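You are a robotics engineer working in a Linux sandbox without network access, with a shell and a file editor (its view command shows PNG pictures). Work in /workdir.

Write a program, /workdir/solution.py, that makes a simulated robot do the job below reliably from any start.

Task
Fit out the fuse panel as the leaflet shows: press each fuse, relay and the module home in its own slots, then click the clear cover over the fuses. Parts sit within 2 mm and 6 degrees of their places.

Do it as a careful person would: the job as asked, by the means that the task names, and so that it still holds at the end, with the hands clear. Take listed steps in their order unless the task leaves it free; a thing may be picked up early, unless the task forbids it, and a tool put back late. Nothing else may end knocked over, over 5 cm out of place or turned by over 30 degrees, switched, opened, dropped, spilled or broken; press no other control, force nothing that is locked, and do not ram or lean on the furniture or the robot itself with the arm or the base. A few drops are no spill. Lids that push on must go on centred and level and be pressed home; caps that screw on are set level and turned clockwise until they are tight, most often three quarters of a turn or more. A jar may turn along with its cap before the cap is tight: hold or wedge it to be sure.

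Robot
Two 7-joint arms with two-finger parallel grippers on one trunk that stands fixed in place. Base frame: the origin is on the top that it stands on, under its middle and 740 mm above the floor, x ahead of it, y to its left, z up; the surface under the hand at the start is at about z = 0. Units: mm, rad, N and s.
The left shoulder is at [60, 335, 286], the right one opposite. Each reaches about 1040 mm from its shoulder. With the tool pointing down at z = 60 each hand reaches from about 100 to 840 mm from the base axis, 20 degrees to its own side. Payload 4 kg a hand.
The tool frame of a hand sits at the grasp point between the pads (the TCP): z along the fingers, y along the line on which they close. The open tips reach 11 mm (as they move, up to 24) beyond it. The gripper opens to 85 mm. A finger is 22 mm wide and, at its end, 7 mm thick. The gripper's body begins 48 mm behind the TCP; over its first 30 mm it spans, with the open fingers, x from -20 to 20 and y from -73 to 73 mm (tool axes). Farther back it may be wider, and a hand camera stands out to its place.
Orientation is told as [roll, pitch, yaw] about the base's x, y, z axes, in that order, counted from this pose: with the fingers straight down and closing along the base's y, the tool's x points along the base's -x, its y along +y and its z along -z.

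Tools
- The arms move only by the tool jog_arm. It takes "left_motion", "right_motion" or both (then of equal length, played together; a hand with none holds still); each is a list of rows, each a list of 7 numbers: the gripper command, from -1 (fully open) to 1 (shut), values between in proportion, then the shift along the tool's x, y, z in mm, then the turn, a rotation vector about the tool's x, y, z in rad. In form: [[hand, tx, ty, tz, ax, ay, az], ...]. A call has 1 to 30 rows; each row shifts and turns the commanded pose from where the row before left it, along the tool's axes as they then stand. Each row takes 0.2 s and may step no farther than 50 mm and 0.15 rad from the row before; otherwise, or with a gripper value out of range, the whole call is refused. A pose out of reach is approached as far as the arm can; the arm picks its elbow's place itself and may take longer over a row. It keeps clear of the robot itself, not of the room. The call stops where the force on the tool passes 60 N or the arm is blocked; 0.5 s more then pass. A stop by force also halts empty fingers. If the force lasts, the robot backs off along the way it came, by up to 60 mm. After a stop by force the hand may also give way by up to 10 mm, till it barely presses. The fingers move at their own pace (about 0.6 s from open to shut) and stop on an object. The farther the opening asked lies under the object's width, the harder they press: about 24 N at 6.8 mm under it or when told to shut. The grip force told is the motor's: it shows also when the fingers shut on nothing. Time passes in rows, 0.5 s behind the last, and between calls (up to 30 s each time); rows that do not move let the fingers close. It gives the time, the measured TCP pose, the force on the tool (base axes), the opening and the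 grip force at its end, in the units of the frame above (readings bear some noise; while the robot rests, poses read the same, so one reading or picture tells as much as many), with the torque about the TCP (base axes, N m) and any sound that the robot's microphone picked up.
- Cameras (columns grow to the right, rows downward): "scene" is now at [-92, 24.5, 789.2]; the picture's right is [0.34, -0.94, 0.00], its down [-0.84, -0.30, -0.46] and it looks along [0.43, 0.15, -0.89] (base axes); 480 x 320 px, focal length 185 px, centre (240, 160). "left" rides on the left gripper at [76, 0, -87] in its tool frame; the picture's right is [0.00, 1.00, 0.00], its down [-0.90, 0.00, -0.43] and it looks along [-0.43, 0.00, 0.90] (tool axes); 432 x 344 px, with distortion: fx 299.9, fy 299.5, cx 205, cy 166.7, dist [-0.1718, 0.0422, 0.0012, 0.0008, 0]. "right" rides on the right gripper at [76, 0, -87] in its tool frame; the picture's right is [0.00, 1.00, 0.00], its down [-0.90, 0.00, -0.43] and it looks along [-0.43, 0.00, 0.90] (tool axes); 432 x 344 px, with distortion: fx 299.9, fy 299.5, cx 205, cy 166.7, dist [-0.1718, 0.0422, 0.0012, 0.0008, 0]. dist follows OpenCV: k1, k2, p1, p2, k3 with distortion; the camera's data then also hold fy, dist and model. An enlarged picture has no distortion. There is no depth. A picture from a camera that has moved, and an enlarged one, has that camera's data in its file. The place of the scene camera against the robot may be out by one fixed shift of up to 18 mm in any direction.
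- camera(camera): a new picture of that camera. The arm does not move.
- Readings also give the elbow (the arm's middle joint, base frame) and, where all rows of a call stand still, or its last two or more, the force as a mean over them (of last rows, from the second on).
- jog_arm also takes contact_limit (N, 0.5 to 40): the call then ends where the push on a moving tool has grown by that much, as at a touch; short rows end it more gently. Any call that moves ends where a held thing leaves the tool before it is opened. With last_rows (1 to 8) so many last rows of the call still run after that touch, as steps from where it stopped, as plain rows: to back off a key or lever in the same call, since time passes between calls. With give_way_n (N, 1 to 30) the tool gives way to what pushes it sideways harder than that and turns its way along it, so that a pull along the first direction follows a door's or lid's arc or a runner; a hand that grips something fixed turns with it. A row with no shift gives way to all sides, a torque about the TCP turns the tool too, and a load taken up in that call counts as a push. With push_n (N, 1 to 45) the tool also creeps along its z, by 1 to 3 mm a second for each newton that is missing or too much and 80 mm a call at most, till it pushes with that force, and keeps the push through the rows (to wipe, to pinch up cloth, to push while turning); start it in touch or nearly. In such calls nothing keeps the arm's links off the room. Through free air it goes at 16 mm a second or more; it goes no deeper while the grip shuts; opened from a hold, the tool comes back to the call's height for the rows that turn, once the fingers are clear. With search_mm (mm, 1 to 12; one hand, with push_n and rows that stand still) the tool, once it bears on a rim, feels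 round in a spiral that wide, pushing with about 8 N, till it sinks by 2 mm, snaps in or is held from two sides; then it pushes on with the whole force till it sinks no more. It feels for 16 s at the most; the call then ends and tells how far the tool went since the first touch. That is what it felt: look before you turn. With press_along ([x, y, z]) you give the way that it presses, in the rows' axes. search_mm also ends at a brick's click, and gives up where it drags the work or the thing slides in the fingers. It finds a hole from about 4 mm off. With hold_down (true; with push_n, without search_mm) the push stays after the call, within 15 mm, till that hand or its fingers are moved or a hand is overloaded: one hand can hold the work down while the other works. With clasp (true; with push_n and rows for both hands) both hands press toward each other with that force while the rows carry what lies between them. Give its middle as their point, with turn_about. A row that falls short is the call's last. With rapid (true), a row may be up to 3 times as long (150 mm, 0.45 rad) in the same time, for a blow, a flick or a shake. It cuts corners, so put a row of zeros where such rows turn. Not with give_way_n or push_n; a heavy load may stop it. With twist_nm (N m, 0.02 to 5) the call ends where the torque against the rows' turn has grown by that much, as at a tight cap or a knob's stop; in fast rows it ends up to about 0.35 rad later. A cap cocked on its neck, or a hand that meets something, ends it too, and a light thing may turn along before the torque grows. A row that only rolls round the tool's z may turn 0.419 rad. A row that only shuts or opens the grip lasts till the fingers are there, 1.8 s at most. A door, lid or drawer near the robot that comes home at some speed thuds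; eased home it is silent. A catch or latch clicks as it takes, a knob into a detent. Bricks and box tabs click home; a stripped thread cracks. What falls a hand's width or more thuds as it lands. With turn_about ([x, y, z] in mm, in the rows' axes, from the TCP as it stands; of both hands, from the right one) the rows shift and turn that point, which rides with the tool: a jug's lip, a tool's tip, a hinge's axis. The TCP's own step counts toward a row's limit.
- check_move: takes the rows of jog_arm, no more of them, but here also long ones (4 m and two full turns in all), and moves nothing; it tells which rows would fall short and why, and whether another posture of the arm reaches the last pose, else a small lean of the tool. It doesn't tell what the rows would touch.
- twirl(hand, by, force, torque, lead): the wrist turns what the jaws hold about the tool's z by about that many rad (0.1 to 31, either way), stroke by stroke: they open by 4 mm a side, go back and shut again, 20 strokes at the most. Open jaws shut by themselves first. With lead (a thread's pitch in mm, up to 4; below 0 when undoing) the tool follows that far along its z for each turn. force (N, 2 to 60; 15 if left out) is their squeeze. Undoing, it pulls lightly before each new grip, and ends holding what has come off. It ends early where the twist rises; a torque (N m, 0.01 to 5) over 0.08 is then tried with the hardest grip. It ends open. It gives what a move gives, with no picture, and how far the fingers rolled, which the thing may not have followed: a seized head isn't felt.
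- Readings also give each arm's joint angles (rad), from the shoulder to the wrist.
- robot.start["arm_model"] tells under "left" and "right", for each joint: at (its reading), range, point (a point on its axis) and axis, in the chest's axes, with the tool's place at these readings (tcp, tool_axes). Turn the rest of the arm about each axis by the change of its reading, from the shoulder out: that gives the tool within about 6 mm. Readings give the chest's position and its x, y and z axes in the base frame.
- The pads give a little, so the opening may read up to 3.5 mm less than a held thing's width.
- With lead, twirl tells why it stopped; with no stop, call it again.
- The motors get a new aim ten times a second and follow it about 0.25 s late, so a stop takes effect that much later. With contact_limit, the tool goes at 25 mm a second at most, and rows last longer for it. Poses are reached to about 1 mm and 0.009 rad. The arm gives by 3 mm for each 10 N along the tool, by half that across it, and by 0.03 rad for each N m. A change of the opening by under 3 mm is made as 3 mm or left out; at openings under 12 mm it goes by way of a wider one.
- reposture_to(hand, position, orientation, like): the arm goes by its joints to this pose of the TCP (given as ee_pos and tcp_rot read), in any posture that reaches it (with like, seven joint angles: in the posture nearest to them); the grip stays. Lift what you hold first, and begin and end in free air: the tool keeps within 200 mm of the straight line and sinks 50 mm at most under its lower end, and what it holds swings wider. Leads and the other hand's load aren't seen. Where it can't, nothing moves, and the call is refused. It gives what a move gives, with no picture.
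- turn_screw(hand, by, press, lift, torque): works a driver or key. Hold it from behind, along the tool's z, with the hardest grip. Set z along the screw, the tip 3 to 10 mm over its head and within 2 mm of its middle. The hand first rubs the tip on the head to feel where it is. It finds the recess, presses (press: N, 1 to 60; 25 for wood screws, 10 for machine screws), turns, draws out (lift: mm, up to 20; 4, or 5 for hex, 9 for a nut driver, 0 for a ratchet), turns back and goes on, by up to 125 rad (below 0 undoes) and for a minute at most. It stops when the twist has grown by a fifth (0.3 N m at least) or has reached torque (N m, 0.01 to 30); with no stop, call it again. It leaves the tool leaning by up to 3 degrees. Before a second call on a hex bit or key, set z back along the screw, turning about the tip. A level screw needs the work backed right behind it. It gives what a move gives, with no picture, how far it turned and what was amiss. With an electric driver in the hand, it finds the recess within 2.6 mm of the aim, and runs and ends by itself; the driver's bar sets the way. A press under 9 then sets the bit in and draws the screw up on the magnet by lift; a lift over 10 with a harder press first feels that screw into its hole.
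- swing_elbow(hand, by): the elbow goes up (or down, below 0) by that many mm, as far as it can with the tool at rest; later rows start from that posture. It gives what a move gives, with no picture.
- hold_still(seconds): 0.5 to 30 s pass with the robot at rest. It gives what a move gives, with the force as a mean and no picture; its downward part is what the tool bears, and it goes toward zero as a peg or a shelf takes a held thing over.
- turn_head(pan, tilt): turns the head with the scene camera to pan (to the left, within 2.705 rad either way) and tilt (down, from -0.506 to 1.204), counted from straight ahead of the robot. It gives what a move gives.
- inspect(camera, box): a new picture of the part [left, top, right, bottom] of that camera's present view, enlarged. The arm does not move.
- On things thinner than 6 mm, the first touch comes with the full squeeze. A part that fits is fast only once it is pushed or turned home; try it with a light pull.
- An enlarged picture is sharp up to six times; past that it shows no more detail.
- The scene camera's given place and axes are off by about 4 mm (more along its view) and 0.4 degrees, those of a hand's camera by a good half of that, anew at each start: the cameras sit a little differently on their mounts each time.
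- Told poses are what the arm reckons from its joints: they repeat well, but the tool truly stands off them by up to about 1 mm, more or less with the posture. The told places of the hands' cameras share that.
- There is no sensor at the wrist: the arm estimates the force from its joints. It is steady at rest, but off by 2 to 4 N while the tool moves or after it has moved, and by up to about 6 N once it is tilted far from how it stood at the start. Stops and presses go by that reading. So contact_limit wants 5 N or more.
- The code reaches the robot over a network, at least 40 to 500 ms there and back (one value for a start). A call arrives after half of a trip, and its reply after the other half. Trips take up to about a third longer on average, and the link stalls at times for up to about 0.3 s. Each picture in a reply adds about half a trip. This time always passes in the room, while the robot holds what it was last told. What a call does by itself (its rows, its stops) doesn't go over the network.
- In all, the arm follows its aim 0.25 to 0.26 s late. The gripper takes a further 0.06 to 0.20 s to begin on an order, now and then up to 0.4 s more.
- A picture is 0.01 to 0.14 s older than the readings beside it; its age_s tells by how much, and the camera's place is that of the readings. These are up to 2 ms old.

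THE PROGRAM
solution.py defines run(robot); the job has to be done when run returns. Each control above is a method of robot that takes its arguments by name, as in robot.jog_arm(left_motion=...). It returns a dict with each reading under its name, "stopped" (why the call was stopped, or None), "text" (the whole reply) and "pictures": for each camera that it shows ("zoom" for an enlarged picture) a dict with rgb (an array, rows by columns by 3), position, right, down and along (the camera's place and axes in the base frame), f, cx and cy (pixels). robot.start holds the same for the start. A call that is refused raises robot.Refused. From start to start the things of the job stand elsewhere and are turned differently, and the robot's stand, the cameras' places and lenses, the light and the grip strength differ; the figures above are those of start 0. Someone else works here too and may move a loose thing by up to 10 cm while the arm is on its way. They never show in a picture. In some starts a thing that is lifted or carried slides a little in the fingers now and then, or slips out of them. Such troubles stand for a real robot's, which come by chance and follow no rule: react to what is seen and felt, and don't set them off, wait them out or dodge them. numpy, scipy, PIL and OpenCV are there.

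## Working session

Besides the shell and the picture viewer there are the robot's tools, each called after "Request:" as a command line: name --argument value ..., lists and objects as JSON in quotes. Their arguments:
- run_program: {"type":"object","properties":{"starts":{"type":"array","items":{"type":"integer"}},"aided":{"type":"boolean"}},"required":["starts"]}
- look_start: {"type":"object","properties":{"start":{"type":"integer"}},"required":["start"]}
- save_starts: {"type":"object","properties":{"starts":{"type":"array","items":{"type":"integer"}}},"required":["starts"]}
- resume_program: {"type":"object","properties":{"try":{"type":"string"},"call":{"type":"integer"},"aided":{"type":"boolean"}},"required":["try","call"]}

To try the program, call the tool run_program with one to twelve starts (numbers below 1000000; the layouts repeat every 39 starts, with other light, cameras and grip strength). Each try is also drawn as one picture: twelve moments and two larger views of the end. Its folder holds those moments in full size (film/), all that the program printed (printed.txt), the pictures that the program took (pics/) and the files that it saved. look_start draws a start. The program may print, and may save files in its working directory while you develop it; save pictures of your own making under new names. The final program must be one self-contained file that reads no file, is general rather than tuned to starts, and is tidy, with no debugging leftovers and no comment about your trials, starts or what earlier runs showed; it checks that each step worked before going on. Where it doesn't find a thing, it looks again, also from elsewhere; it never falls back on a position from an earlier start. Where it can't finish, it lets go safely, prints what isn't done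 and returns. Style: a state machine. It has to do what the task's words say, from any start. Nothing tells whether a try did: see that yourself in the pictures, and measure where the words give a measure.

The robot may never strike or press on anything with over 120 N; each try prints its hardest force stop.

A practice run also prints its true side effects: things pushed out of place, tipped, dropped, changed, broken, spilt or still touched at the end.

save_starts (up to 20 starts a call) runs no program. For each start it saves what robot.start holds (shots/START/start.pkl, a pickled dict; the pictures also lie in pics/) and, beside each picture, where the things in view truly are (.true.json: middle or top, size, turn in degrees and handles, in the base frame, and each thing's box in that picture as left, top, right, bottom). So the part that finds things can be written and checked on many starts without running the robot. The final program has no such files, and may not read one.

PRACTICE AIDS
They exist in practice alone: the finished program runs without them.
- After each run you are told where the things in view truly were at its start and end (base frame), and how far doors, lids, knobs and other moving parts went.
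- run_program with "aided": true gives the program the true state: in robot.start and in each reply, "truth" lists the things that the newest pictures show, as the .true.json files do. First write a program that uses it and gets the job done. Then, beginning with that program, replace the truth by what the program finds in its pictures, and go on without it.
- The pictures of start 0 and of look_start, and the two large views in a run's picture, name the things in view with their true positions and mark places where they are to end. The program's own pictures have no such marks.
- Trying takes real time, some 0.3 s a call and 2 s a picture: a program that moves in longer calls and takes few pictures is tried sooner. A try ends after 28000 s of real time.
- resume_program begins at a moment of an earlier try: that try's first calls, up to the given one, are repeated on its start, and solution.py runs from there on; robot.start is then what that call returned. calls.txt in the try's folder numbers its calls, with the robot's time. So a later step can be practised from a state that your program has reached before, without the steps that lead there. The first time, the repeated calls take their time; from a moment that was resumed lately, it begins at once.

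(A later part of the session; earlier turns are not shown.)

```bash
cd /workdir && wc -l src/*.py && cat build.sh ed.py lg.sh dev_main.py devlog.py
```

```text
   86 src/10_math.py
  113 src/20_shape.py
  181 src/30_fit.py
  190 src/40_models.py
  237 src/50_hand.py
  102 src/60_bench.py
  111 src/65_spot.py
  117 src/70_grasp.py
  232 src/80_job.py
  258 src/85_pick.py
  134 src/90_plug.py
 1761 total
#!/bin/bash
cd /workdir; cat src/*.py > core.py
def sub(path,*pairs):
    path='/workdir/'+path
    s=open(path).read()
    for a,b in zip(pairs[::2],pairs[1::2]):
        assert s.count(a)==1,(path,a,s.count(a))
        s=s.replace(a,b)
    open(path,'w').write(s)
def between(path,a,b,new):
    """replaces from the start of a up to the start of b (None: end)"""
    path='/workdir/'+path
    s=open(path).read(); assert s.count(a)==1,(a,s.count(a)); i=s.index(a); j=len(s) if b is None else s.index(b,i+1)
    open(path,'w').write(s[:i]+new+s[j:])
#!/bin/bash
# lg.sh run from to [extra-exclude]
awk -v a=${2:-0} -v b=${3:-999999} '{n=substr($1,2)+0; if(n>=a&&n<=b)print}' runs/$1/log.txt | grep -v -E "^\[[0-9]*\] (--|no )|force on the tool changed|> heard${4:+|$4}" | sed -e 's/  */ /g; s/\[ /[/g' | cut -c1-170
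import sys,os; sys.path.insert(0,'/workdir')
import core,devlog
def run(robot): core.run(devlog.Wrap(robot))
"""dev logging: Wrap(robot), note(), log()"""
import core,pickle,numpy as np,cv2,time,traceback
from vis import overlay,mont,vec
class Wrap:
    def __init__(s,r): s.r=r; s.start=r.start; s.Refused=r.Refused; s.n=0; s.last=None; s.truth={}; s.see(r.start); ROB.append(s)
    def see(s,r):
        for t in r.get('truth') or []:
            k=t['name']
            if k=='black relay':
                o=[n for n in s.truth if n.startswith(k)]
                near=[n for n in o if np.hypot(*np.subtract(s.truth[n]['centre'],t['centre'])[:2])<20]
                k=near[0] if near else k+str(len(o))
            s.truth[k]=t
    def __getattr__(s,k):
        f=getattr(s.r,k)
        def g(**kw):
            r=f(**kw); s.n+=1; s.last=r
            if r['pictures']: s.see(r)
            for p in r['pictures'].values(): p['rgb']=np.ascontiguousarray(p['rgb']); PICS.append((s.n+1,p['rgb'])); del PICS[:-12]
            if k=='jog_arm':
                t=r['text']; extra=[l for l in t.split('\n') if not l.startswith(('left','right','time_s','chest','head'))]
                if extra: log('   >',' | '.join(extra)[:260])
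            return r
        return g
PICS=[]; DUMP=open('views.pkl','wb'); SH=[]; ROB=[]; LOG=open('log.txt','w'); VIEWS=[]
def log(*a):
    a=[round(float(x),2) if isinstance(x,(float,np.floating)) else x for x in a]
    print(f'[{ROB[0].n}]' if ROB else '',*a,file=LOG,flush=True)
def note(text,fit,view,shape,ref=None):
    log(text,f'#{len(SH)} s={fit.score:.2f} k={fit.key_score:.2f}',vec(fit.pose) if ref is None else vec(core.inverse(ref)@fit.pose))
    n=[n for n,r in PICS if r is view.rgb]
    pickle.dump(dict(i=len(SH),text=text,pic=n[0] if n else None,camera=view.camera,blockers=[(name_of(b),w) for b,w in view.blockers],shape=name_of(shape),pose=fit.pose),DUMP); DUMP.flush()
    SH.append(overlay(view,[(shape,fit.pose)],1.0,f'{len(SH)} {text} {fit.score:.2f}'))
    cv2.imwrite(f'n{len(SH)-1:03d}.jpg',SH[-1],[1,88]); SH[-1]=None
def name_of(b):
    for k,v in vars(core).items():
        if v is b: return k
        if isinstance(v,core.Kind) and v.shape is b: return k+'.shape'
    return 'hand_shape(%.1f)'%max(0,2*np.abs(b.corners[:,1]).min())
def show(view,items,text=''):
    SH.append(overlay(view,items,1.0,f'{len(SH)} {text}')); cv2.imwrite(f'n{len(SH)-1:03d}.jpg',SH[-1],[1,88])
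core.log,core.note,core.vec,core.show=log,note,vec,show
```

```bash
cd /workdir && cat src/10_math.py src/20_shape.py src/30_fit.py
```

```text
"""Fits out the fuse panel.

The parts lie on their sides. One hand picks a part up from above and offers it to the other, which takes it by its
top, plugs it in and presses it home. Every pose comes from fitting a solid model of the thing to picture edges.
Poses are 4 x 4 matrices; lengths are in mm, angles in rad.
"""
import collections
import copy
import functools
import itertools
import re

import cv2
import numpy as np
from scipy.spatial.transform import Rotation

PI = np.pi
X, Y, Z = np.eye(3)


# ---------------------------------------------------------------------------------------------------------- poses

def pose(place=(0, 0, 0), axes=None):
    matrix = np.eye(4)
    matrix[:3, 3] = place
    if axes is not None:
        matrix[:3, :3] = axes
    return matrix


def shift(x=0.0, y=0.0, z=0.0):
    return pose((x, y, z))


def turn(axis, angle):
    return pose(axes=Rotation.from_rotvec(np.asarray(axis, float) * angle).as_matrix())


def frame(place, x_axis, z_axis):
    """The pose with this z axis whose x axis comes nearest to the given one."""
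    z_axis = unit(z_axis)
    y_axis = unit(np.cross(z_axis, x_axis))
    return pose(place, np.column_stack([np.cross(y_axis, z_axis), y_axis, z_axis]))


def pointing_down(place, heading):
    """The pose of a tool that points down, with its x axis (the camera's side) toward the heading."""
    return frame(place, toward(heading), -Z)


def toward(heading):
    return np.array([np.cos(heading), np.sin(heading), 0.0])


def heading_of(vector):
    return np.arctan2(vector[1], vector[0])


def inverse(matrix):
    return pose(-matrix[:3, :3].T @ matrix[:3, 3], matrix[:3, :3].T)


def apply(matrix, points):
    return np.asarray(points, float) @ matrix[:3, :3].T + matrix[:3, 3]


def rotvec(axes):
    return Rotation.from_matrix(axes[:3, :3]).as_rotvec()


def length(vectors):
    return np.linalg.norm(vectors, axis=-1)


def unit(vectors):
    vectors = np.asarray(vectors, float)
    return vectors / np.maximum(length(vectors), 1e-9)[..., None]


def wrap(angle):
    return (angle + PI) % (2 * PI) - PI


def apart(a, b, point=(0, 0, 0)):
    """How far a point of a body lies apart in two poses, and the angle between them."""
    return length(apply(a, point) - apply(b, point)), length(rotvec(a[:3, :3].T @ b[:3, :3]))


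# --------------------------------------------------------------------------------------------------- solid models

class Shape:
    """Convex solids and flat marks, with sample points along all their edges. `rolling` tells how freely a round
    thing may be turned about its z axis."""

    def __init__(self, spacing, rolling=0.0):
        self.spacing, self.rolling = spacing, rolling
        self.samples = np.zeros((0, 16))
        self.planes = np.zeros((0, 4))
        self.first_plane = []
        self.corners = np.zeros((0, 3))

    def edge(self, a, b, normal_a, normal_b, radius=0.0, smooth=False, weight=1.0, key=False):
        span = length(b - a)
        count = max(1, int((span - 2 * radius) / self.spacing + 0.51))
        along = radius + (np.arange(count) + 0.5) / count * (span - 2 * radius)
        weight *= min(1.0, span / self.spacing)
        rest = np.r_[(b - a) / span, normal_a, normal_b, radius, smooth, weight, key]
        rows = np.column_stack([a + along[:, None] * (b - a) / span, np.tile(rest, (count, 1))])
        self.samples = np.vstack([self.samples, rows])

    def solid(self, low, high, smooth=False, **style):
        """The hull of two matching rings of corners; a smooth one shows its side edges only as an outline."""
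        low, high = np.asarray(low, float), np.asarray(high, float)
        middle = (low.mean(0) + high.mean(0)) / 2
        lid = np.cross(low[1] - low[0], low[2] - low[1])
        normals = unit(np.vstack([np.cross(np.roll(low, -1, 0) - low, high - low), lid, lid]))
        anchors = np.vstack([low, low[0], high[0]])
        normals *= np.sign(((anchors - middle) * normals).sum(1))[:, None]
        self.first_plane.append(len(self.planes))
        self.planes = np.vstack([self.planes, np.column_stack([normals, (anchors * normals).sum(1)])])
        if style.get("weight", 1) > 0:
            self.corners = np.vstack([self.corners, low, high])
        for i in range(len(low)):
            j = (i + 1) % len(low)
            self.edge(low[i], low[j], normals[i], normals[-2], **style)
            self.edge(high[i], high[j], normals[i], normals[-1], **style)
            self.edge(low[j], high[j], normals[i], normals[j], smooth=smooth, **style)
        return self

    def box(self, size_x, size_y, bottom, top, x=0.0, y=0.0, **style):
        return self.solid(rectangle(size_x, size_y, bottom, x, y), rectangle(size_x, size_y, top, x, y), **style)

    def cone(self, low_radius, high_radius, bottom, top, x=0.0, y=0.0, **style):
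        angles = np.arange(28) * 2 * PI / 28
        ring = np.column_stack([np.cos(angles), np.sin(angles), 0 * angles])
        return self.solid(ring * low_radius + (x, y, bottom), ring * high_radius + (x, y, top), smooth=True, **style)

    def blade(self, x, y, across, width, reach, thickness, bevel):
        """A flat contact that points down from z = 0 and is wide along `across`."""
        half = width / 2
        outline = [(-half, 0), (-half, bevel - reach), (bevel - half, -reach),
                   (half - bevel, -reach), (half, bevel - reach), (half, 0)]
        ring = np.array([(x, y, 0) + across * side + Z * depth for side, depth in outline])
        offset = np.cross(across, Z) * thickness / 2
        return self.solid(ring - offset, ring + offset, key=True)

    def mark(self, size_x, size_y, z, x=0.0, y=0.0, **style):
        ring = rectangle(size_x, size_y, z, x, y)
        for i in range(4):
            self.edge(ring[i - 1], ring[i], Z, Z, **style)
        return self

    @property
    def middle(self):
        return (self.corners.min(0) + self.corners.max(0)) / 2

    def hides(self, points, eye, margin=0.0):
        """Which points are hidden from the eye by the solids, grown by the margin."""
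        slope = unit(eye - points) @ self.planes[:, :3].T
        slope[np.abs(slope) < 1e-9] = 1e-9
        reach = (self.planes[:, 3] + margin - 0.02 - points @ self.planes[:, :3].T) / slope
        enter = np.maximum.reduceat(np.where(slope < 0, reach, 0), self.first_plane, axis=1)
        leave = np.minimum.reduceat(np.where(slope > 0, reach, 1e6), self.first_plane, axis=1)
        return (np.minimum(leave, length(eye - points)[:, None]) - np.maximum(enter, 0) > 0.01).any(1)

    def clearance(self, points):
        """About how far each point lies outside the solids (below 0: inside)."""
        heights = points @ self.planes[:, :3].T - self.planes[:, 3]
        return np.maximum.reduceat(heights, self.first_plane, axis=1).min(1)

    def seen_from(self, eye):
        """Points, directions, weights and key flags of the edge samples that show from the eye."""
        rows = self.samples[(self.samples[:, 14] > 0)]
        sight = eye - rows[:, :3]
        faces = ((sight * rows[:, 6:9]).sum(1) > 0).astype(int) + ((sight * rows[:, 9:12]).sum(1) > 0)
        keep = (faces == 1) | ((faces == 2) & (rows[:, 13] == 0))
        keep[keep] = ~self.hides(rows[keep, :3], eye)
        rows, sight, outline = rows[keep], sight[keep], faces[keep] == 1
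        outward = rows[:, 6:9] + rows[:, 9:12]
        bend = (rows[:, 6:9] * rows[:, 9:12]).sum(1, keepdims=True)
        sideways = unit(np.cross(rows[:, 3:6], sight))
        sideways *= np.sign((sideways * outward).sum(1))[:, None]
        bulge = np.where(outline[:, None], sideways, unit(outward)) - outward / (1 + bend)
        crease = np.where(outline | (bend[:, 0] > 0.999), 1.0, 0.35)
        return rows[:, :3] + rows[:, 12:13] * bulge, rows[:, 3:6], rows[:, 14] * crease, rows[:, 15] > 0


def clearance(shape, where, others):
    """About the least distance from a shape to any of the others, given as pairs of shape and pose."""
    least = 1e3
    for other, there in others:
        across = inverse(there) @ where
        least = min(least, other.clearance(apply(across, shape.samples[:, :3])).min(),
                    shape.clearance(apply(inverse(across), other.samples[:, :3])).min())
    return least


def rectangle(size_x, size_y, z, x=0.0, y=0.0):
    return np.array([(x + i * size_x / 2, y + j * size_y / 2, z) for i, j in ((-1, -1), (1, -1), (1, 1), (-1, 1))])


# --------------------------------------------------------------------------------------- fitting models to pictures

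class View:
    """An undistorted picture with its camera's pose and the things known to stand in front of it."""

    def __init__(self, picture, camera, blockers=()):
        self.rgb = np.ascontiguousarray(picture["rgb"])
        self.focal = picture["f"]
        self.centre = np.array([picture["cx"], picture["cy"]]) - 0.5
        self.camera = camera
        self.blockers = list(blockers)
        self.size = np.array(self.rgb.shape[1::-1])
        red, green, blue = np.moveaxis(np.log(self.rgb.astype(np.float32) + 18), 2, 0)
        self.tones = np.dstack([(red + green + blue) / 3, 1.2 * (red - green), 1.2 * (blue - (red + green) / 2)])
        self.blurs = {}

    @property
    def eye(self):
        return self.camera[:3, 3]

    def moved(self, by, blockers=()):
        """The same view told in another frame, with further blockers given in that frame."""
        view = copy.copy(self)
        view.camera = by @ self.camera
        view.blockers = [(shape, by @ where) for shape, where in self.blockers] + list(blockers)
        return view

    def blurred(self, sigma):
        if sigma not in self.blurs:
            self.blurs[sigma] = cv2.GaussianBlur(self.tones, (0, 0), sigma)
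        return self.blurs[sigma]

    def project(self, points):
        local = (np.asarray(points, float) - self.eye) @ self.camera[:3, :3]
        return self.centre + self.focal * local[..., :2] / np.maximum(local[..., 2:], 1)

    def pixel_size(self, points):
        return (points - self.eye) @ self.camera[:3, 2] / self.focal

    def on_level(self, pixels, height):
        """Where the rays through these pixels meet a horizontal plane."""
        slopes = (np.asarray(pixels, float) - self.centre) / self.focal
        rays = np.concatenate([slopes, np.ones_like(slopes[..., :1])], -1) @ self.camera[:3, :3].T
        return self.eye + rays * (height - self.eye[2]) / np.minimum(rays[..., 2:], -1e-3)

    def shows(self, points, border=3):
        pixels = self.project(points)
        clear = ((pixels > border) & (pixels < self.size - 1 - border)).all(1)
        for shape, where in self.blockers:
            back = inverse(where)
            clear &= ~shape.hides(apply(back, points), apply(back, self.eye), 0.8)
        return clear

    def edges_of(self, shape, where):
        """Points, pixels, pixel normals, weights and key flags of a model's visible edge samples."""
        points, along, weights, keys = shape.seen_from(apply(inverse(where), self.eye))
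        points = apply(where, points)
        clear = self.shows(points)
        points, along = points[clear], along[clear] @ where[:3, :3].T
        pixels = self.project(points)
        run = self.project(points + 0.1 * along) - pixels
        weights = weights[clear] * np.minimum(1, length(run) * 10 * self.pixel_size(points))
        return points, pixels, unit(run[:, ::-1] * (1, -1)), weights, keys[clear]

    def find_edges(self, pixels, normals, reach):
        """For each sample the offset along its normal to the likeliest edge within reach, and its strength (0 to 1)."""
        sigma = 1.2 if reach < 9 else 2.0
        steps = np.arange(-int(reach) - 3, int(reach) + 4)
        across = pixels[:, None] + steps[:, None] * normals[:, None]
        along = normals[:, None, ::-1] * (1, -1)
        lanes = [cv2.remap(self.blurred(sigma), (across + along * side).astype(np.float32), None, cv2.INTER_LINEAR,
                           borderMode=cv2.BORDER_REPLICATE) for side in (-2, 0, 2)]
        profile = sum(lanes) / 3
        slope = length(profile[:, 2:] - profile[:, :-2])
        skew = length(lanes[2] - lanes[0])[:, 2:-2] / 2
        before, peak, after = slope[:, :-2], slope[:, 1:-1], slope[:, 2:]
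        height = np.maximum(peak - 0.7 * skew, 0) * sigma / 1.2
        strength = height ** 2 / (height ** 2 + 0.035 ** 2) * ((peak >= before) & (peak > after))
        merit = strength * (height + 1e-6) ** 0.25 * np.exp(-0.5 * (steps[2:-2] / (0.6 * reach)) ** 2)
        best = np.arange(len(pixels)), merit.argmax(1)
        curve = np.maximum(2 * peak[best] - before[best] - after[best], 1e-6)
        return steps[2:-2][best[1]] + np.clip((after[best] - before[best]) / (2 * curve), -0.5, 0.5), strength[best]


class Fit:
    """A fitted pose, with the share of its edges that the pictures bear out: of all, of the contacts' and of those
    that run across the picture."""

    def __init__(self, shape, views, where):
        self.pose = where
        rows = [np.zeros((4, 0))]
        for view in views:
            points, pixels, normals, weight, key = view.edges_of(shape, where)
            if len(points):
                slack = max(1.0, 0.22 / view.pixel_size(points).mean())
                offsets, strengths = view.find_edges(pixels, normals, 2 * slack)
                hits = strengths * np.exp(-0.5 * (offsets / slack) ** 2)
                rows.append([hits, weight, weight * key, weight * (np.abs(normals[:, 1]) > 0.8)])
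        hits, *weights = np.hstack(rows)
        self.score, self.key_score, self.cross_score = weights @ hits / (np.sum(weights, 1) + (3, 1, 1))
        self.merit = self.score + 0.5 * self.key_score


def refine(shape, views, guess, spread, reach=2.0, prior=None):
    """Pulls a model onto the edges within `reach` mm. `spread` tells how far it may stray from the prior pose:
    three shifts and three turns, along the axes of the views' frame."""
    prior = guess if prior is None else prior
    leeway = np.diag(np.asarray(spread, float) ** 2)
    leeway[3:, 3:] += shape.rolling ** 2 * np.outer(guess[:3, 2], guess[:3, 2])
    where, stiffness = guess, np.linalg.inv(leeway)
    for span in (reach, reach, reach / 2, reach / 4, 0.0):
        matches = []
        for view in views:
            points, pixels, normals, weights, _ = view.edges_of(shape, where)
            if len(points) < 4:
                continue
            size = view.pixel_size(points).mean()
            pixel_span = max(span / size, 0.35 / size, 2.5)
            offsets, strengths = view.find_edges(pixels, normals, pixel_span)
            targets = pixels + offsets[:, None] * normals
            planes = np.column_stack([normals, -((targets - view.centre) * normals).sum(1) / view.focal])
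            weights = weights * strengths * min(1, 40 / weights.sum()) / max(0.1, 0.5 * size) ** 2
            matches.append((apply(inverse(where), points), unit(planes) @ view.camera[:3, :3].T,
                            np.tile(view.eye, (len(points), 1)), weights, np.full(len(points), pixel_span * size)))
        if not matches:
            break
        local, planes, eyes, weights, spans = (np.concatenate(column) for column in zip(*matches))
        for tightness in (0.6, 0.4, 0.3):
            points, pivot = apply(where, local), apply(where, shape.middle)
            misses = ((points - eyes) * planes).sum(1)
            trust = weights / (1 + (misses / (tightness * spans)) ** 2) ** 2
            slopes = np.hstack([planes, np.cross(points - pivot, planes)])
            strayed = np.r_[pivot - apply(prior, shape.middle), rotvec(where[:3, :3] @ prior[:3, :3].T)]
            step = -np.linalg.solve(slopes.T * trust @ slopes + stiffness,
                                    slopes.T @ (trust * misses) + stiffness @ strayed)
            where = pose(pivot + step[:3]) @ turn(step[3:], 1) @ pose(-pivot) @ where
    return Fit(shape, views, where)


def edge_maps(view, shrink, border):
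    """Edge strength in eight directions, on a smaller copy of the picture with an empty border."""
    small = cv2.resize(view.blurred(1.2), None, fx=shrink, fy=shrink, interpolation=cv2.INTER_AREA)
    by_x, by_y = (cv2.Sobel(small, cv2.CV_32F, i, 1 - i) / 8 for i in (1, 0))
    xx, xy, yy = (by_x * by_x).sum(2), (by_x * by_y).sum(2), (by_y * by_y).sum(2)
    maps = []
    for angle in np.arange(8) * PI / 8:
        across = np.maximum(xx * np.cos(angle) ** 2 + xy * np.sin(2 * angle) + yy * np.sin(angle) ** 2, 0)
        height = np.maximum(np.sqrt(across) - 1.3 * np.sqrt(np.maximum(xx + yy - across, 0)), 0)
        strength = cv2.GaussianBlur((height / (height + 0.035)).astype(np.float32), (0, 0), 0.9)
        maps.append(np.pad(strength, border))
    return np.array(maps)


def search(shape, views, guesses, radius, spread, slide=Z, keep=6):
    """Slides each guessed pose by up to `radius` across the plane normal to `slide`, and refines the best ones."""
    view, grain = views[0], length(np.ptp(shape.corners, axis=0)) / 70
    size = view.pixel_size(apply(guesses[0], shape.middle))
    shrink = min(1.0, size / grain)
    border = int(radius * shrink / size) + 2
    maps = edge_maps(view, shrink, border)
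    moves = np.array([move for move in itertools.product(range(1 - border, border), repeat=2)
                      if np.hypot(*move) < border])
    ranked = []
    for guess in guesses:
        _, pixels, normals, weights, _ = view.edges_of(shape, guess)
        if weights.sum() < 8:
            continue
        cells = np.round((pixels + 0.5) * shrink - 0.5).astype(int) + border
        sectors = np.round(np.arctan2(normals[:, 1], normals[:, 0]) * 8 / PI).astype(int) % 8
        index = (sectors * maps.shape[1] + cells[:, 1]) * maps.shape[2] + cells[:, 0]
        scores = weights @ maps.take(index[:, None] + moves @ (1, maps.shape[2]), mode="clip") / weights.sum()
        middle = apply(guess, shape.middle)
        ray = view.camera[:3, :3] @ np.r_[(view.project(middle) + moves[scores.argmax()] / shrink - view.centre)
                                          / view.focal, 1]
        landed = view.eye + ray * ((middle - view.eye) @ slide) / (ray @ slide)
        ranked.append((scores.max(), pose(landed - middle) @ guess))
    ranked.sort(key=lambda entry: -entry[0])
    fits = [refine(shape, views, guess, spread, 3 * grain) for _, guess in ranked[:keep]]
    return sorted(fits, key=lambda fit: -fit.merit) or [Fit(shape, [], guesses[0])]
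```

```bash
cd /workdir && cat src/40_models.py src/50_hand.py
```

```text
# ------------------------------------------------------------------------------------------- the things of the job
# A part's frame lies in the middle of its seating face, z up, x and y along the panel's axes when it is plugged in.

RELAY_BLADES = ((0, 8.4, X), (0, -8.4, X), (-8.4, 0, X), (8, 0, Y))
FLASHER_BLADES = ((-2, 7.5, X), (-2, -7.5, X), (7, 0, Y))
FUSE_BLADES = ((0, 4.65, Y), (0, -4.65, Y))
MODULE_PLUGS = ((10, 20), (-14, 11))
PANEL_TOP, BLOCK_TOP, BLOCK_PLACE = 22.0, 29.0, (-29, 45)


class Kind:
    """What is known of one sort of part: its model, its body's size, how far its contacts reach, the turns about its
    axis in which it may lie, how much of its body the picking and the plugging hand cover, and how far from home its
    seat begins to resist."""

    def __init__(self, shape, size, reach, rolls, pick_cover, plug_cover, stall):
        self.shape, self.size, self.reach, self.rolls = shape, np.array(size, float), reach, rolls
        self.pick_cover, self.plug_cover, self.stall = pick_cover, plug_cover, stall
        self.height = self.size[2]
        self.centre = np.array([0, 0, self.height / 2])
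        self.flips = [turn(Z, angle) for angle in ((0, PI) if len(rolls) == 1 else (0,))]
        self.radius = length(shape.corners - self.centre).max()


def with_blades(shape, blades, *measures):
    for x, y, across in blades:
        shape.blade(x, y, across, *measures)
    return shape


def fuse_shape():
    shape = Shape(0.9).box(4.4, 18.3, 0, 10.2, radius=0.4).box(5.4, 19.1, 10.2, 12.3, radius=0.4)
    return with_blades(shape, FUSE_BLADES, 5.2, 6.5, 0.65, 1.1)


def relay_shape():
    return with_blades(Shape(1.6).box(28, 28, 0, 26, radius=0.8), RELAY_BLADES, 6.3, 11, 0.8, 1.15)


def flasher_shape():
    shape = Shape(1.6, rolling=0.2).cone(15.3, 15.3, 0, 3).cone(15, 15, 3, 32).cone(15, 13, 32, 34)
    return with_blades(shape, FLASHER_BLADES, 6.3, 11, 0.8, 1.15)


def module_shape():
    shape = Shape(2.5).box(24, 58, 0, 44, radius=1.5)
    for y, width in MODULE_PLUGS:
        shape.box(10, width, -11, 0, y=y, radius=0.5, key=True)
    return shape


def cover_shape():
    return Shape(3.0).box(55.6, 87.6, 0, 23).box(8, 48, 23, 35, radius=1.0, key=True)


FUSE = Kind(fuse_shape(), (4.4, 18.3, 12.3), 6.5, [0], 5.5, 5.5, 4.7)
RELAY = Kind(relay_shape(), (28, 28, 26), 11, np.arange(4) * PI / 2, 10.5, 13, 5.5)
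FLASHER = Kind(flasher_shape(), (30, 30, 34), 11, np.arange(12) * PI / 6, 14, 17, 5.5)
MODULE = Kind(module_shape(), (24, 58, 44), 11, [0, PI], 20, 20, 5.5)
COVER = Kind(cover_shape(), (55.6, 87.6, 35), 0, [0], 0, 10, 4.0)
RIB_SIZE = np.array([8.0, 48.0, 12.0])

Step = collections.namedtuple("Step", "name kind colour seat")

# The leaflet's steps in their order, with the seats in the panel's frame.
LEAFLET = (
    Step("red fuse (LAMP 10)", FUSE, "red", (-14, 72, BLOCK_TOP)),
    Step("orange fuse (DIAL 5)", FUSE, "orange", (-14, 45, BLOCK_TOP)),
    Step("green fuse (MAIN 30)", FUSE, "green", (-14, 18, BLOCK_TOP)),
    Step("yellow fuse (FAN 20)", FUSE, "yellow", (-40, 72, BLOCK_TOP)),
    Step("blue fuse (IGN 15)", FUSE, "blue", (-40, 45, BLOCK_TOP)),
    Step("purple fuse (TAIL 3)", FUSE, "purple", (-40, 18, BLOCK_TOP)),
    Step("black relay (START)", RELAY, "grey", (33, 72, PANEL_TOP)),
    Step("blue relay (BEAM)", RELAY, "blue", (33, 26, PANEL_TOP)),
    Step("black relay (HORN)", RELAY, "grey", (33, -20, PANEL_TOP)),
    Step("ignition module", MODULE, "orange", (-25, -56, PANEL_TOP)),
    Step("flasher relay", FLASHER, "grey", (33, -70, PANEL_TOP)),
    Step("fuse cover", COVER, "grey", (*BLOCK_PLACE, PANEL_TOP)),
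)


def panel_shape():
    """The panel with the mouths of its slots; its frame lies on the bench under its middle, x toward the relays."""
    shape = Shape(2.0).box(120, 192, 4, PANEL_TOP).box(50, 82, PANEL_TOP, BLOCK_TOP, *BLOCK_PLACE)
    shape.samples[shape.samples[:, 2] < PANEL_TOP - 0.1, 14] = 0
    shape.box(127, 226, 0, 4, radius=1.0, weight=0.1)
    for _, kind, _, (x, y, z) in LEAFLET:
        blades = {FUSE: FUSE_BLADES, RELAY: RELAY_BLADES, FLASHER: FLASHER_BLADES}.get(kind, ())
        wide, narrow = (8.0, 3.6) if kind is FUSE else (8.85, 3.3)
        for blade_x, blade_y, across in blades:
            size = (wide, narrow) if across is X else (narrow, wide)
            shape.mark(*size, z, x + blade_x, y + blade_y, key=True)
        for plug_y, width in MODULE_PLUGS if kind is MODULE else ():
            shape.mark(13.1, width + 2.3, z, x, y + plug_y, key=True)
    return shape


def fixture_shape():
    """The panel, its bolts and the three wooden holders beside it."""
    shape = Shape(3.0).box(120, 192, 4, PANEL_TOP).box(50, 82, PANEL_TOP, BLOCK_TOP, *BLOCK_PLACE).box(127, 226, 0, 4)
    for x, y in itertools.product((-51, 51), (-104.5, 104.5)):
        shape.box(10, 10, 4, 9, x, y)
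    return shape.box(108, 108, 0, 14, -10, -200).box(52, 88, 0, 14, 103, -190).box(116, 96, 0, 14, -6, 195)


def surroundings_shape():
    """The room to keep out of, in the panel's frame: the wire spool, the gearbox station and the window."""
    shape = Shape(12.0).cone(75, 75, 0, 125, 335, 420).box(32, 84, 0, 116, 168, -490).box(50, 110, 0, 25, 168, -490)
    for radius, x, y in ((24, 38, -390), (20, 83, -455), (27, -7, -460)):
        shape.cone(radius, radius, 0, 20, x, y)
    shape.spacing = 2000.0
    return shape.box(300, 520, 0, 25, 90, -775).box(220, 460, 0, 270, 350, -680).box(100, 2400, 0, 900, 480)


def stand_shape():
    """The bench with the feet of the head's post and of the two arms."""
    shape = Shape(2000.0).box(3000, 3000, -50, 0)
    shape.spacing = 10.0
    return shape.cone(52, 52, 0, 400).cone(48, 48, 0, 400, 60, 330).cone(48, 48, 0, 400, 60, -330)


def leaflet_shape():
    """The leaning sheet; its frame lies in the middle of its foot, x toward its back."""
    return Shape(8.0).solid(rectangle(200, 420, 0, x=100), rectangle(4, 420, 265, x=137))


PANEL, FIXTURE, SURROUNDINGS = panel_shape(), fixture_shape(), surroundings_shape()
STAND, SHEET = stand_shape(), leaflet_shape()


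# ------------------------------------------------------------------------------------------------------ the gripper

PAD_HALF, PAD_ROUND = 11.0, 5.2
CAMERA_MOUNT = frame((76, 0, -87), Y, (-0.4302, 0, 0.9027))


def tip_depth(opening):
    """How far the fingertips reach beyond the TCP."""
    return np.sqrt(58.1 ** 2 - (opening / 2 - 5.2) ** 2) - 33.5


def fingertip(opening, lean):
    """The tool's pose in a frame that lies under its lowest point, z down, when it leans about its closing line."""
    foot = np.clip(-10 * lean, PAD_ROUND - PAD_HALF, PAD_HALF - PAD_ROUND)
    overhang = (PAD_HALF - PAD_ROUND - abs(foot)) * abs(np.sin(lean)) + PAD_ROUND * (1 - np.cos(lean))
    return shift(z=-overhang) @ turn(Y, lean) @ shift(-foot, 0, -tip_depth(opening))


def add_pads(shape, opening, tip, layers, facets):
    arc = [(PAD_HALF + PAD_ROUND * (np.cos(a) - 1), tip + PAD_ROUND * (np.sin(a) - 1))
           for a in np.linspace(0, PI / 2, facets + 1)]
    outline = [(PAD_HALF, tip - 37.45)] + arc + [(-x, z) for x, z in arc[::-1]] + [(-PAD_HALF, tip - 37.45)]
    for side, layer in itertools.product((-1, 1), layers):
        shape.solid(*([(x, side * (opening / 2 + depth), z) for x, z in outline] for depth in layer), smooth=True)
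    return shape


def add_hand(shape, opening):
    """Adds the pads' backings, the knuckles, the gripper's body, the camera and the wrist."""
    tip = tip_depth(opening)
    shape.spacing = 4.0
    for side in (-1, 1):
        shape.box(15, 7.5, tip - 37.5, tip - 6, y=side * (opening / 2 + 10.4), weight=0)
        shape.box(39, 28, tip - 62, tip - 35, y=side * (opening / 2 + 17), weight=0)
    shape.spacing = 12.0
    shape.box(40, 132, -85, -48, weight=0).box(76, 76, -150, -78, weight=0).box(88, 88, -330, -150, weight=0)
    return shape


def pad_shape(opening):
    """The hand as a camera sees it: only the pads have edges to be fitted."""
    tip = tip_depth(opening)
    shape = add_pads(Shape(1.2), opening, tip, ((0.1, 1.6), (1.6, 6.7)), 6)
    heel = shape.samples[:, 2] < tip - 37.4
    shape.samples[heel, 13] = 0
    shape.samples[heel & (shape.samples[:, 0] < PAD_HALF - 0.1), 14] = 0
    return add_hand(shape, opening)


@functools.lru_cache(maxsize=64)
def hand_shape(opening, trim=0.0):
    """The room that the hand takes up, with its fingertips shorter by `trim`."""
    return add_hand(add_pads(Shape(2.0), opening, tip_depth(opening) - trim, ((0, 6.7),), 2), opening)


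@functools.lru_cache(maxsize=64)
def whole_hand_shape(opening, trim=0.0):
    return copy.deepcopy(hand_shape(opening, trim)).box(66, 50, -128, -72, x=68)


# --------------------------------------------------------------------------------------------------------- one hand

WRIST_LENGTH, ARM_LENGTH = 309.5, 722.0
JOINT_STIFFNESS = np.array([1.2e6] * 4 + [3e5] * 3)


class Setback(Exception):
    """A step did not work; the state machine decides how to go on."""


class Hand:
    """One arm with its gripper and camera."""

    def __init__(self, robot, readings, name):
        self.robot, self.readings, self.name = robot, readings, name
        self.side = 1 if name == "left" else -1
        self.shoulder = np.array([60.0, 335.0 * self.side, 286.0])
        self.lens = robot.start["pictures"][name]
        self.mount = CAMERA_MOUNT
        self.asked_opening = 85.0
        self.sighted = None
        self.heard = []
        self.rest = pointing_down(self.shoulder + (250, 230 * self.side, 60), 0.7 * self.side)

    @property
    def pose(self):
        """The tool's pose. A picture's camera data tell it more exactly than the readings do."""
        if self.sighted is not None:
            return self.sighted
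        axes = Rotation.from_euler("xyz", self.readings[self.name + "_tcp_rot"]).as_matrix()
        return pose(self.readings[self.name + "_ee_pos"], axes * (-1, 1, -1))

    @property
    def joints(self):
        return np.array(self.readings[self.name + "_joint angles"])

    @property
    def opening(self):
        return self.readings[self.name + "_grip_width"]

    @property
    def force(self):
        return np.array(self.readings[self.name + "_ft_force"], float)

    @property
    def shape(self):
        return hand_shape(round(self.opening, 1))

    @property
    def is_holding(self):
        return self.asked_opening == 0 and self.opening > 2.5

    @property
    def snapped(self):
        return self.heard[-1:] in (["snap"], ["click"])

    @property
    def give(self):
        """How far, and which way, the tool yields to each newton that pushes it up."""
        model, bent, joints = self.robot.start["arm_model"][self.name], np.eye(4), []
        for angle, at, point, axis in zip(self.joints, model["at"], np.array(model["point"]), model["axis"]):
            joints.append((apply(bent, point), bent[:3, :3] @ axis))
            bent = bent @ pose(point) @ turn(axis, angle - at) @ pose(-point)
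        levers = np.array([np.cross(axis, apply(bent, model["tcp"]) - point) for point, axis in joints])
        return levers.T @ (levers[:, 2] / JOINT_STIFFNESS) + 0.16 * (Z + self.pose[2, 2] * self.pose[:3, 2])

    def motion(self, rows):
        grip = 1 - 2 * self.asked_opening / 85
        return {self.name + "_motion": [[grip] + [float(value) for value in row] for row in rows]}

    def jog(self, rows, **options):
        """Plays the rows and tells why they were stopped, if they were."""
        for first in range(0, len(rows), 30):
            reply = self.robot.jog_arm(**self.motion(rows[first:first + 30]), **options)
            self.readings.update(reply)
            self.sighted = None
            self.heard += re.findall(r"snap|click|pop", "".join(re.findall(r"heard:.*", reply["text"])))
            if reply["stopped"]:
                return reply["stopped"]
        return None

    def grip(self, opening):
        self.asked_opening = float(np.clip(opening, 0, 85))
        self.jog([np.zeros(6)])

    def move(self, *goals, pace=45.0, **options):
        """Goes through the poses on straight lines, `pace` mm a row at most."""
        return self.jog(rows_through(subdivided([self.pose, *goals], pace)), **options)

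    def press(self, home, stall, forces):
        """Pushes the tool down to `home` against a resistance that begins `stall` mm above it, with one force after
        the other till something snaps, and eases off. The arm's give is made up for, so that the push is straight."""
        give, aim = self.give, self.pose
        path = [shift(z=stall) @ home, pose(Z * stall - give * 12) @ home]
        for force in forces:
            path.append(pose(-give * force) @ home)
            stopped = self.jog(rows_through(subdivided([aim, *path], 3.0)))
            if stopped:
                raise Setback(f"the push was stopped ({stopped})")
            aim, path = path[-1], []
            log("push", force, vec(inverse(home) @ self.pose)[:3] * (1, 1, -1), self.force, self.heard)
            if self.snapped:
                break
        self.jog(rows_through([aim, self.pose]))

    def bearings(self, tool):
        """A pose told as the wrist's distance and heading from the shoulder, the TCP's height, the turn of the
        wrist and the lean of the tool. Paths that are straight in these keep the joints within their ranges."""
        wrist = apply(tool, -WRIST_LENGTH * Z) - self.shoulder
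        lean = unit(np.cross(-Z, tool[:3, 2])) * np.arccos(np.clip(-tool[2, 2], -1, 1))
        roll = wrap(heading_of((turn(lean, -1) @ tool)[:3, 0]) - heading_of(wrist))
        return np.r_[length(wrist[:2]), heading_of(wrist), tool[2, 3], roll, lean]

    def pose_at(self, bearings):
        distance, heading, height, roll = bearings[:4]
        tool = turn(bearings[4:], 1) @ pointing_down((0, 0, 0), heading + roll)
        place = self.shoulder + distance * toward(heading) + WRIST_LENGTH * tool[:3, 2]
        return pose((place[0], place[1], height)) @ tool

    def route(self, goal, height):
        """The poses of a way that rises to the height, swings round the shoulder and comes down to the goal."""
        start, end = self.bearings(self.pose), self.bearings(goal)
        wound = -self.side * self.joints[6]
        start[3] = wound + wrap(start[3] - wound)
        if abs(end[3] - start[3]) > PI and abs(end[3]) > 3.0:
            end[3] = start[3] + wrap(end[3] - start[3])
        for bearings in (start, end):
            bearings[2] = max(bearings[2], height)
            rise = apply(self.pose_at(bearings), -WRIST_LENGTH * Z)[2] - self.shoulder[2]
            bearings[0] = min(bearings[0], np.sqrt(ARM_LENGTH ** 2 - rise ** 2))
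        count = 1 + int(length((end - start) * (0.01, 4, 0, 1.5, 2, 2, 2)))
        return [self.pose_at(start + (end - start) * k / count) for k in range(count + 1)] + [goal]

    def travel(self, route):
        goal = route[-1]
        stopped = self.move(*route)
        if not stopped and not self.is_at(goal):
            stopped = self.move(goal)
        if stopped or not self.is_at(goal):
            raise Setback(f"the {self.name} hand did not get where it was sent ({stopped})")

    def untwist(self):
        """Brings the arm back to its usual posture, elbow up and wrist bent down, while the tool stays where it is."""
        if self.joints[5] < 0 or np.abs(wrap(self.joints[[2, 4]])).max() > 1.2:
            log("untwist", self.name, self.joints)
            start = self.robot.start[self.name + "_joint angles"]
            like = [float(angle) for angle in (self.joints[0], start[1], 0, start[3], 0, start[5], 0)]
            self.readings.update(self.robot.reposture_to(
                hand=self.name, position=list(self.readings[self.name + "_ee_pos"]),
                orientation=list(self.readings[self.name + "_tcp_rot"]), like=like))
            self.sighted = None
            log("untwisted", self.joints)

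    def is_at(self, goal):
        distance, angle = apart(self.pose, goal)
        return distance < 4 and angle < 0.04

    def spans(self, tool, margin=0.0):
        """Whether the arm's length suits a pose."""
        return 250 + margin < length(apply(tool, -WRIST_LENGTH * Z) - self.shoulder) < ARM_LENGTH - margin

    def strain(self, tool):
        """How near a pose takes the arm to being stretched out or folded up (0 to 1)."""
        return abs(length(apply(tool, -WRIST_LENGTH * Z) - self.shoulder) - 470) / 250

    def reaches(self, route):
        """Whether the arm can go through these poses."""
        try:
            rows = rows_through([self.pose, *route])
            return "fall short" not in self.robot.check_move(**self.motion(rows))["text"]
        except self.robot.Refused:
            return False

    def picture(self, point, radius):
        """An enlarged picture of a ball round a point that is given in the tool's frame."""
        local = apply(inverse(self.mount), point)
        slope = local[:2] / max(local[2], 1)
        spread = min(slope @ slope, 2.0)
        bend = self.lens.get("dist", (0, 0))
        middle = (self.lens["cx"], self.lens["cy"]) + self.lens["f"] * slope * (
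            1 + bend[0] * spread + bend[1] * spread ** 2)
        picture = enlarged(self.robot, self.name, middle, self.lens["f"] * radius / max(local[2], 1))
        self.sighted = told_camera(picture) @ inverse(CAMERA_MOUNT)
        return picture

    def look(self, point, radius, blockers=()):
        """A view of a ball round a point, in the base frame."""
        picture = self.picture(apply(inverse(self.pose), point), radius)
        return View(picture, self.pose @ self.mount, [(self.shape, self.pose), *blockers])

    def look_in_hand(self, point, radius):
        """The same in the tool's frame."""
        return View(self.picture(point, radius), self.mount, [(self.shape, np.eye(4))])

    def calibrate(self):
        """Finds how the camera really sits on the gripper from pictures of the finger pads."""
        count = 0
        for opening in (60, 45, 85):
            self.grip(opening)
            view = View(self.picture((6, 0, 4), opening / 2 + 10), self.mount)
            guesses = [pose(self.mount[:3, 2] * depth) for depth in (-6, -3, 0, 3, 6)]
            fit = search(pad_shape(self.opening), [view], guesses, 2 if count else 8,
                         (4, 4, 4, 0.001, 0.001, 0.003), slide=self.mount[:3, 2])[0]
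            if fit.score > 0.55:
                count += 1
                self.mount = turn(rotvec(fit.pose), -1 / count) @ pose(-fit.pose[:3, 3] / count) @ self.mount
        return count > 1


def told_camera(picture):
    return frame(picture["position"], picture["right"], picture["along"])


def enlarged(robot, camera, middle, half_height):
    size = np.array(robot.start["pictures"][camera]["rgb"].shape[1::-1])
    half = size / size[1] * np.clip(half_height, size[1] / 12, size[1] / 2)
    middle = np.clip(middle, half, size - half)
    box = [int(round(edge)) for edge in np.r_[middle - half, middle + half]]
    return robot.inspect(camera=camera, box=box)["pictures"]["zoom"]


def subdivided(poses, pace):
    """The poses with enough others between them that each step makes a row."""
    steps = [poses[0]]
    for end in poses[1:]:
        start = steps[-1]
        twist, way = rotvec(start[:3, :3].T @ end[:3, :3]), end[:3, 3] - start[:3, 3]
        count = int(np.ceil(max(length(way) / pace, length(twist) / 0.145) - 1e-4))
        steps += [pose(way * k / count) @ start @ turn(twist, k / count) for k in range(1, count + 1)]
    return steps if len(steps) > 1 else steps * 2


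def rows_through(poses):
    steps = [inverse(start) @ end for start, end in zip(poses, poses[1:])]
    return [np.r_[step[:3, 3], rotvec(step)] for step in steps]
```

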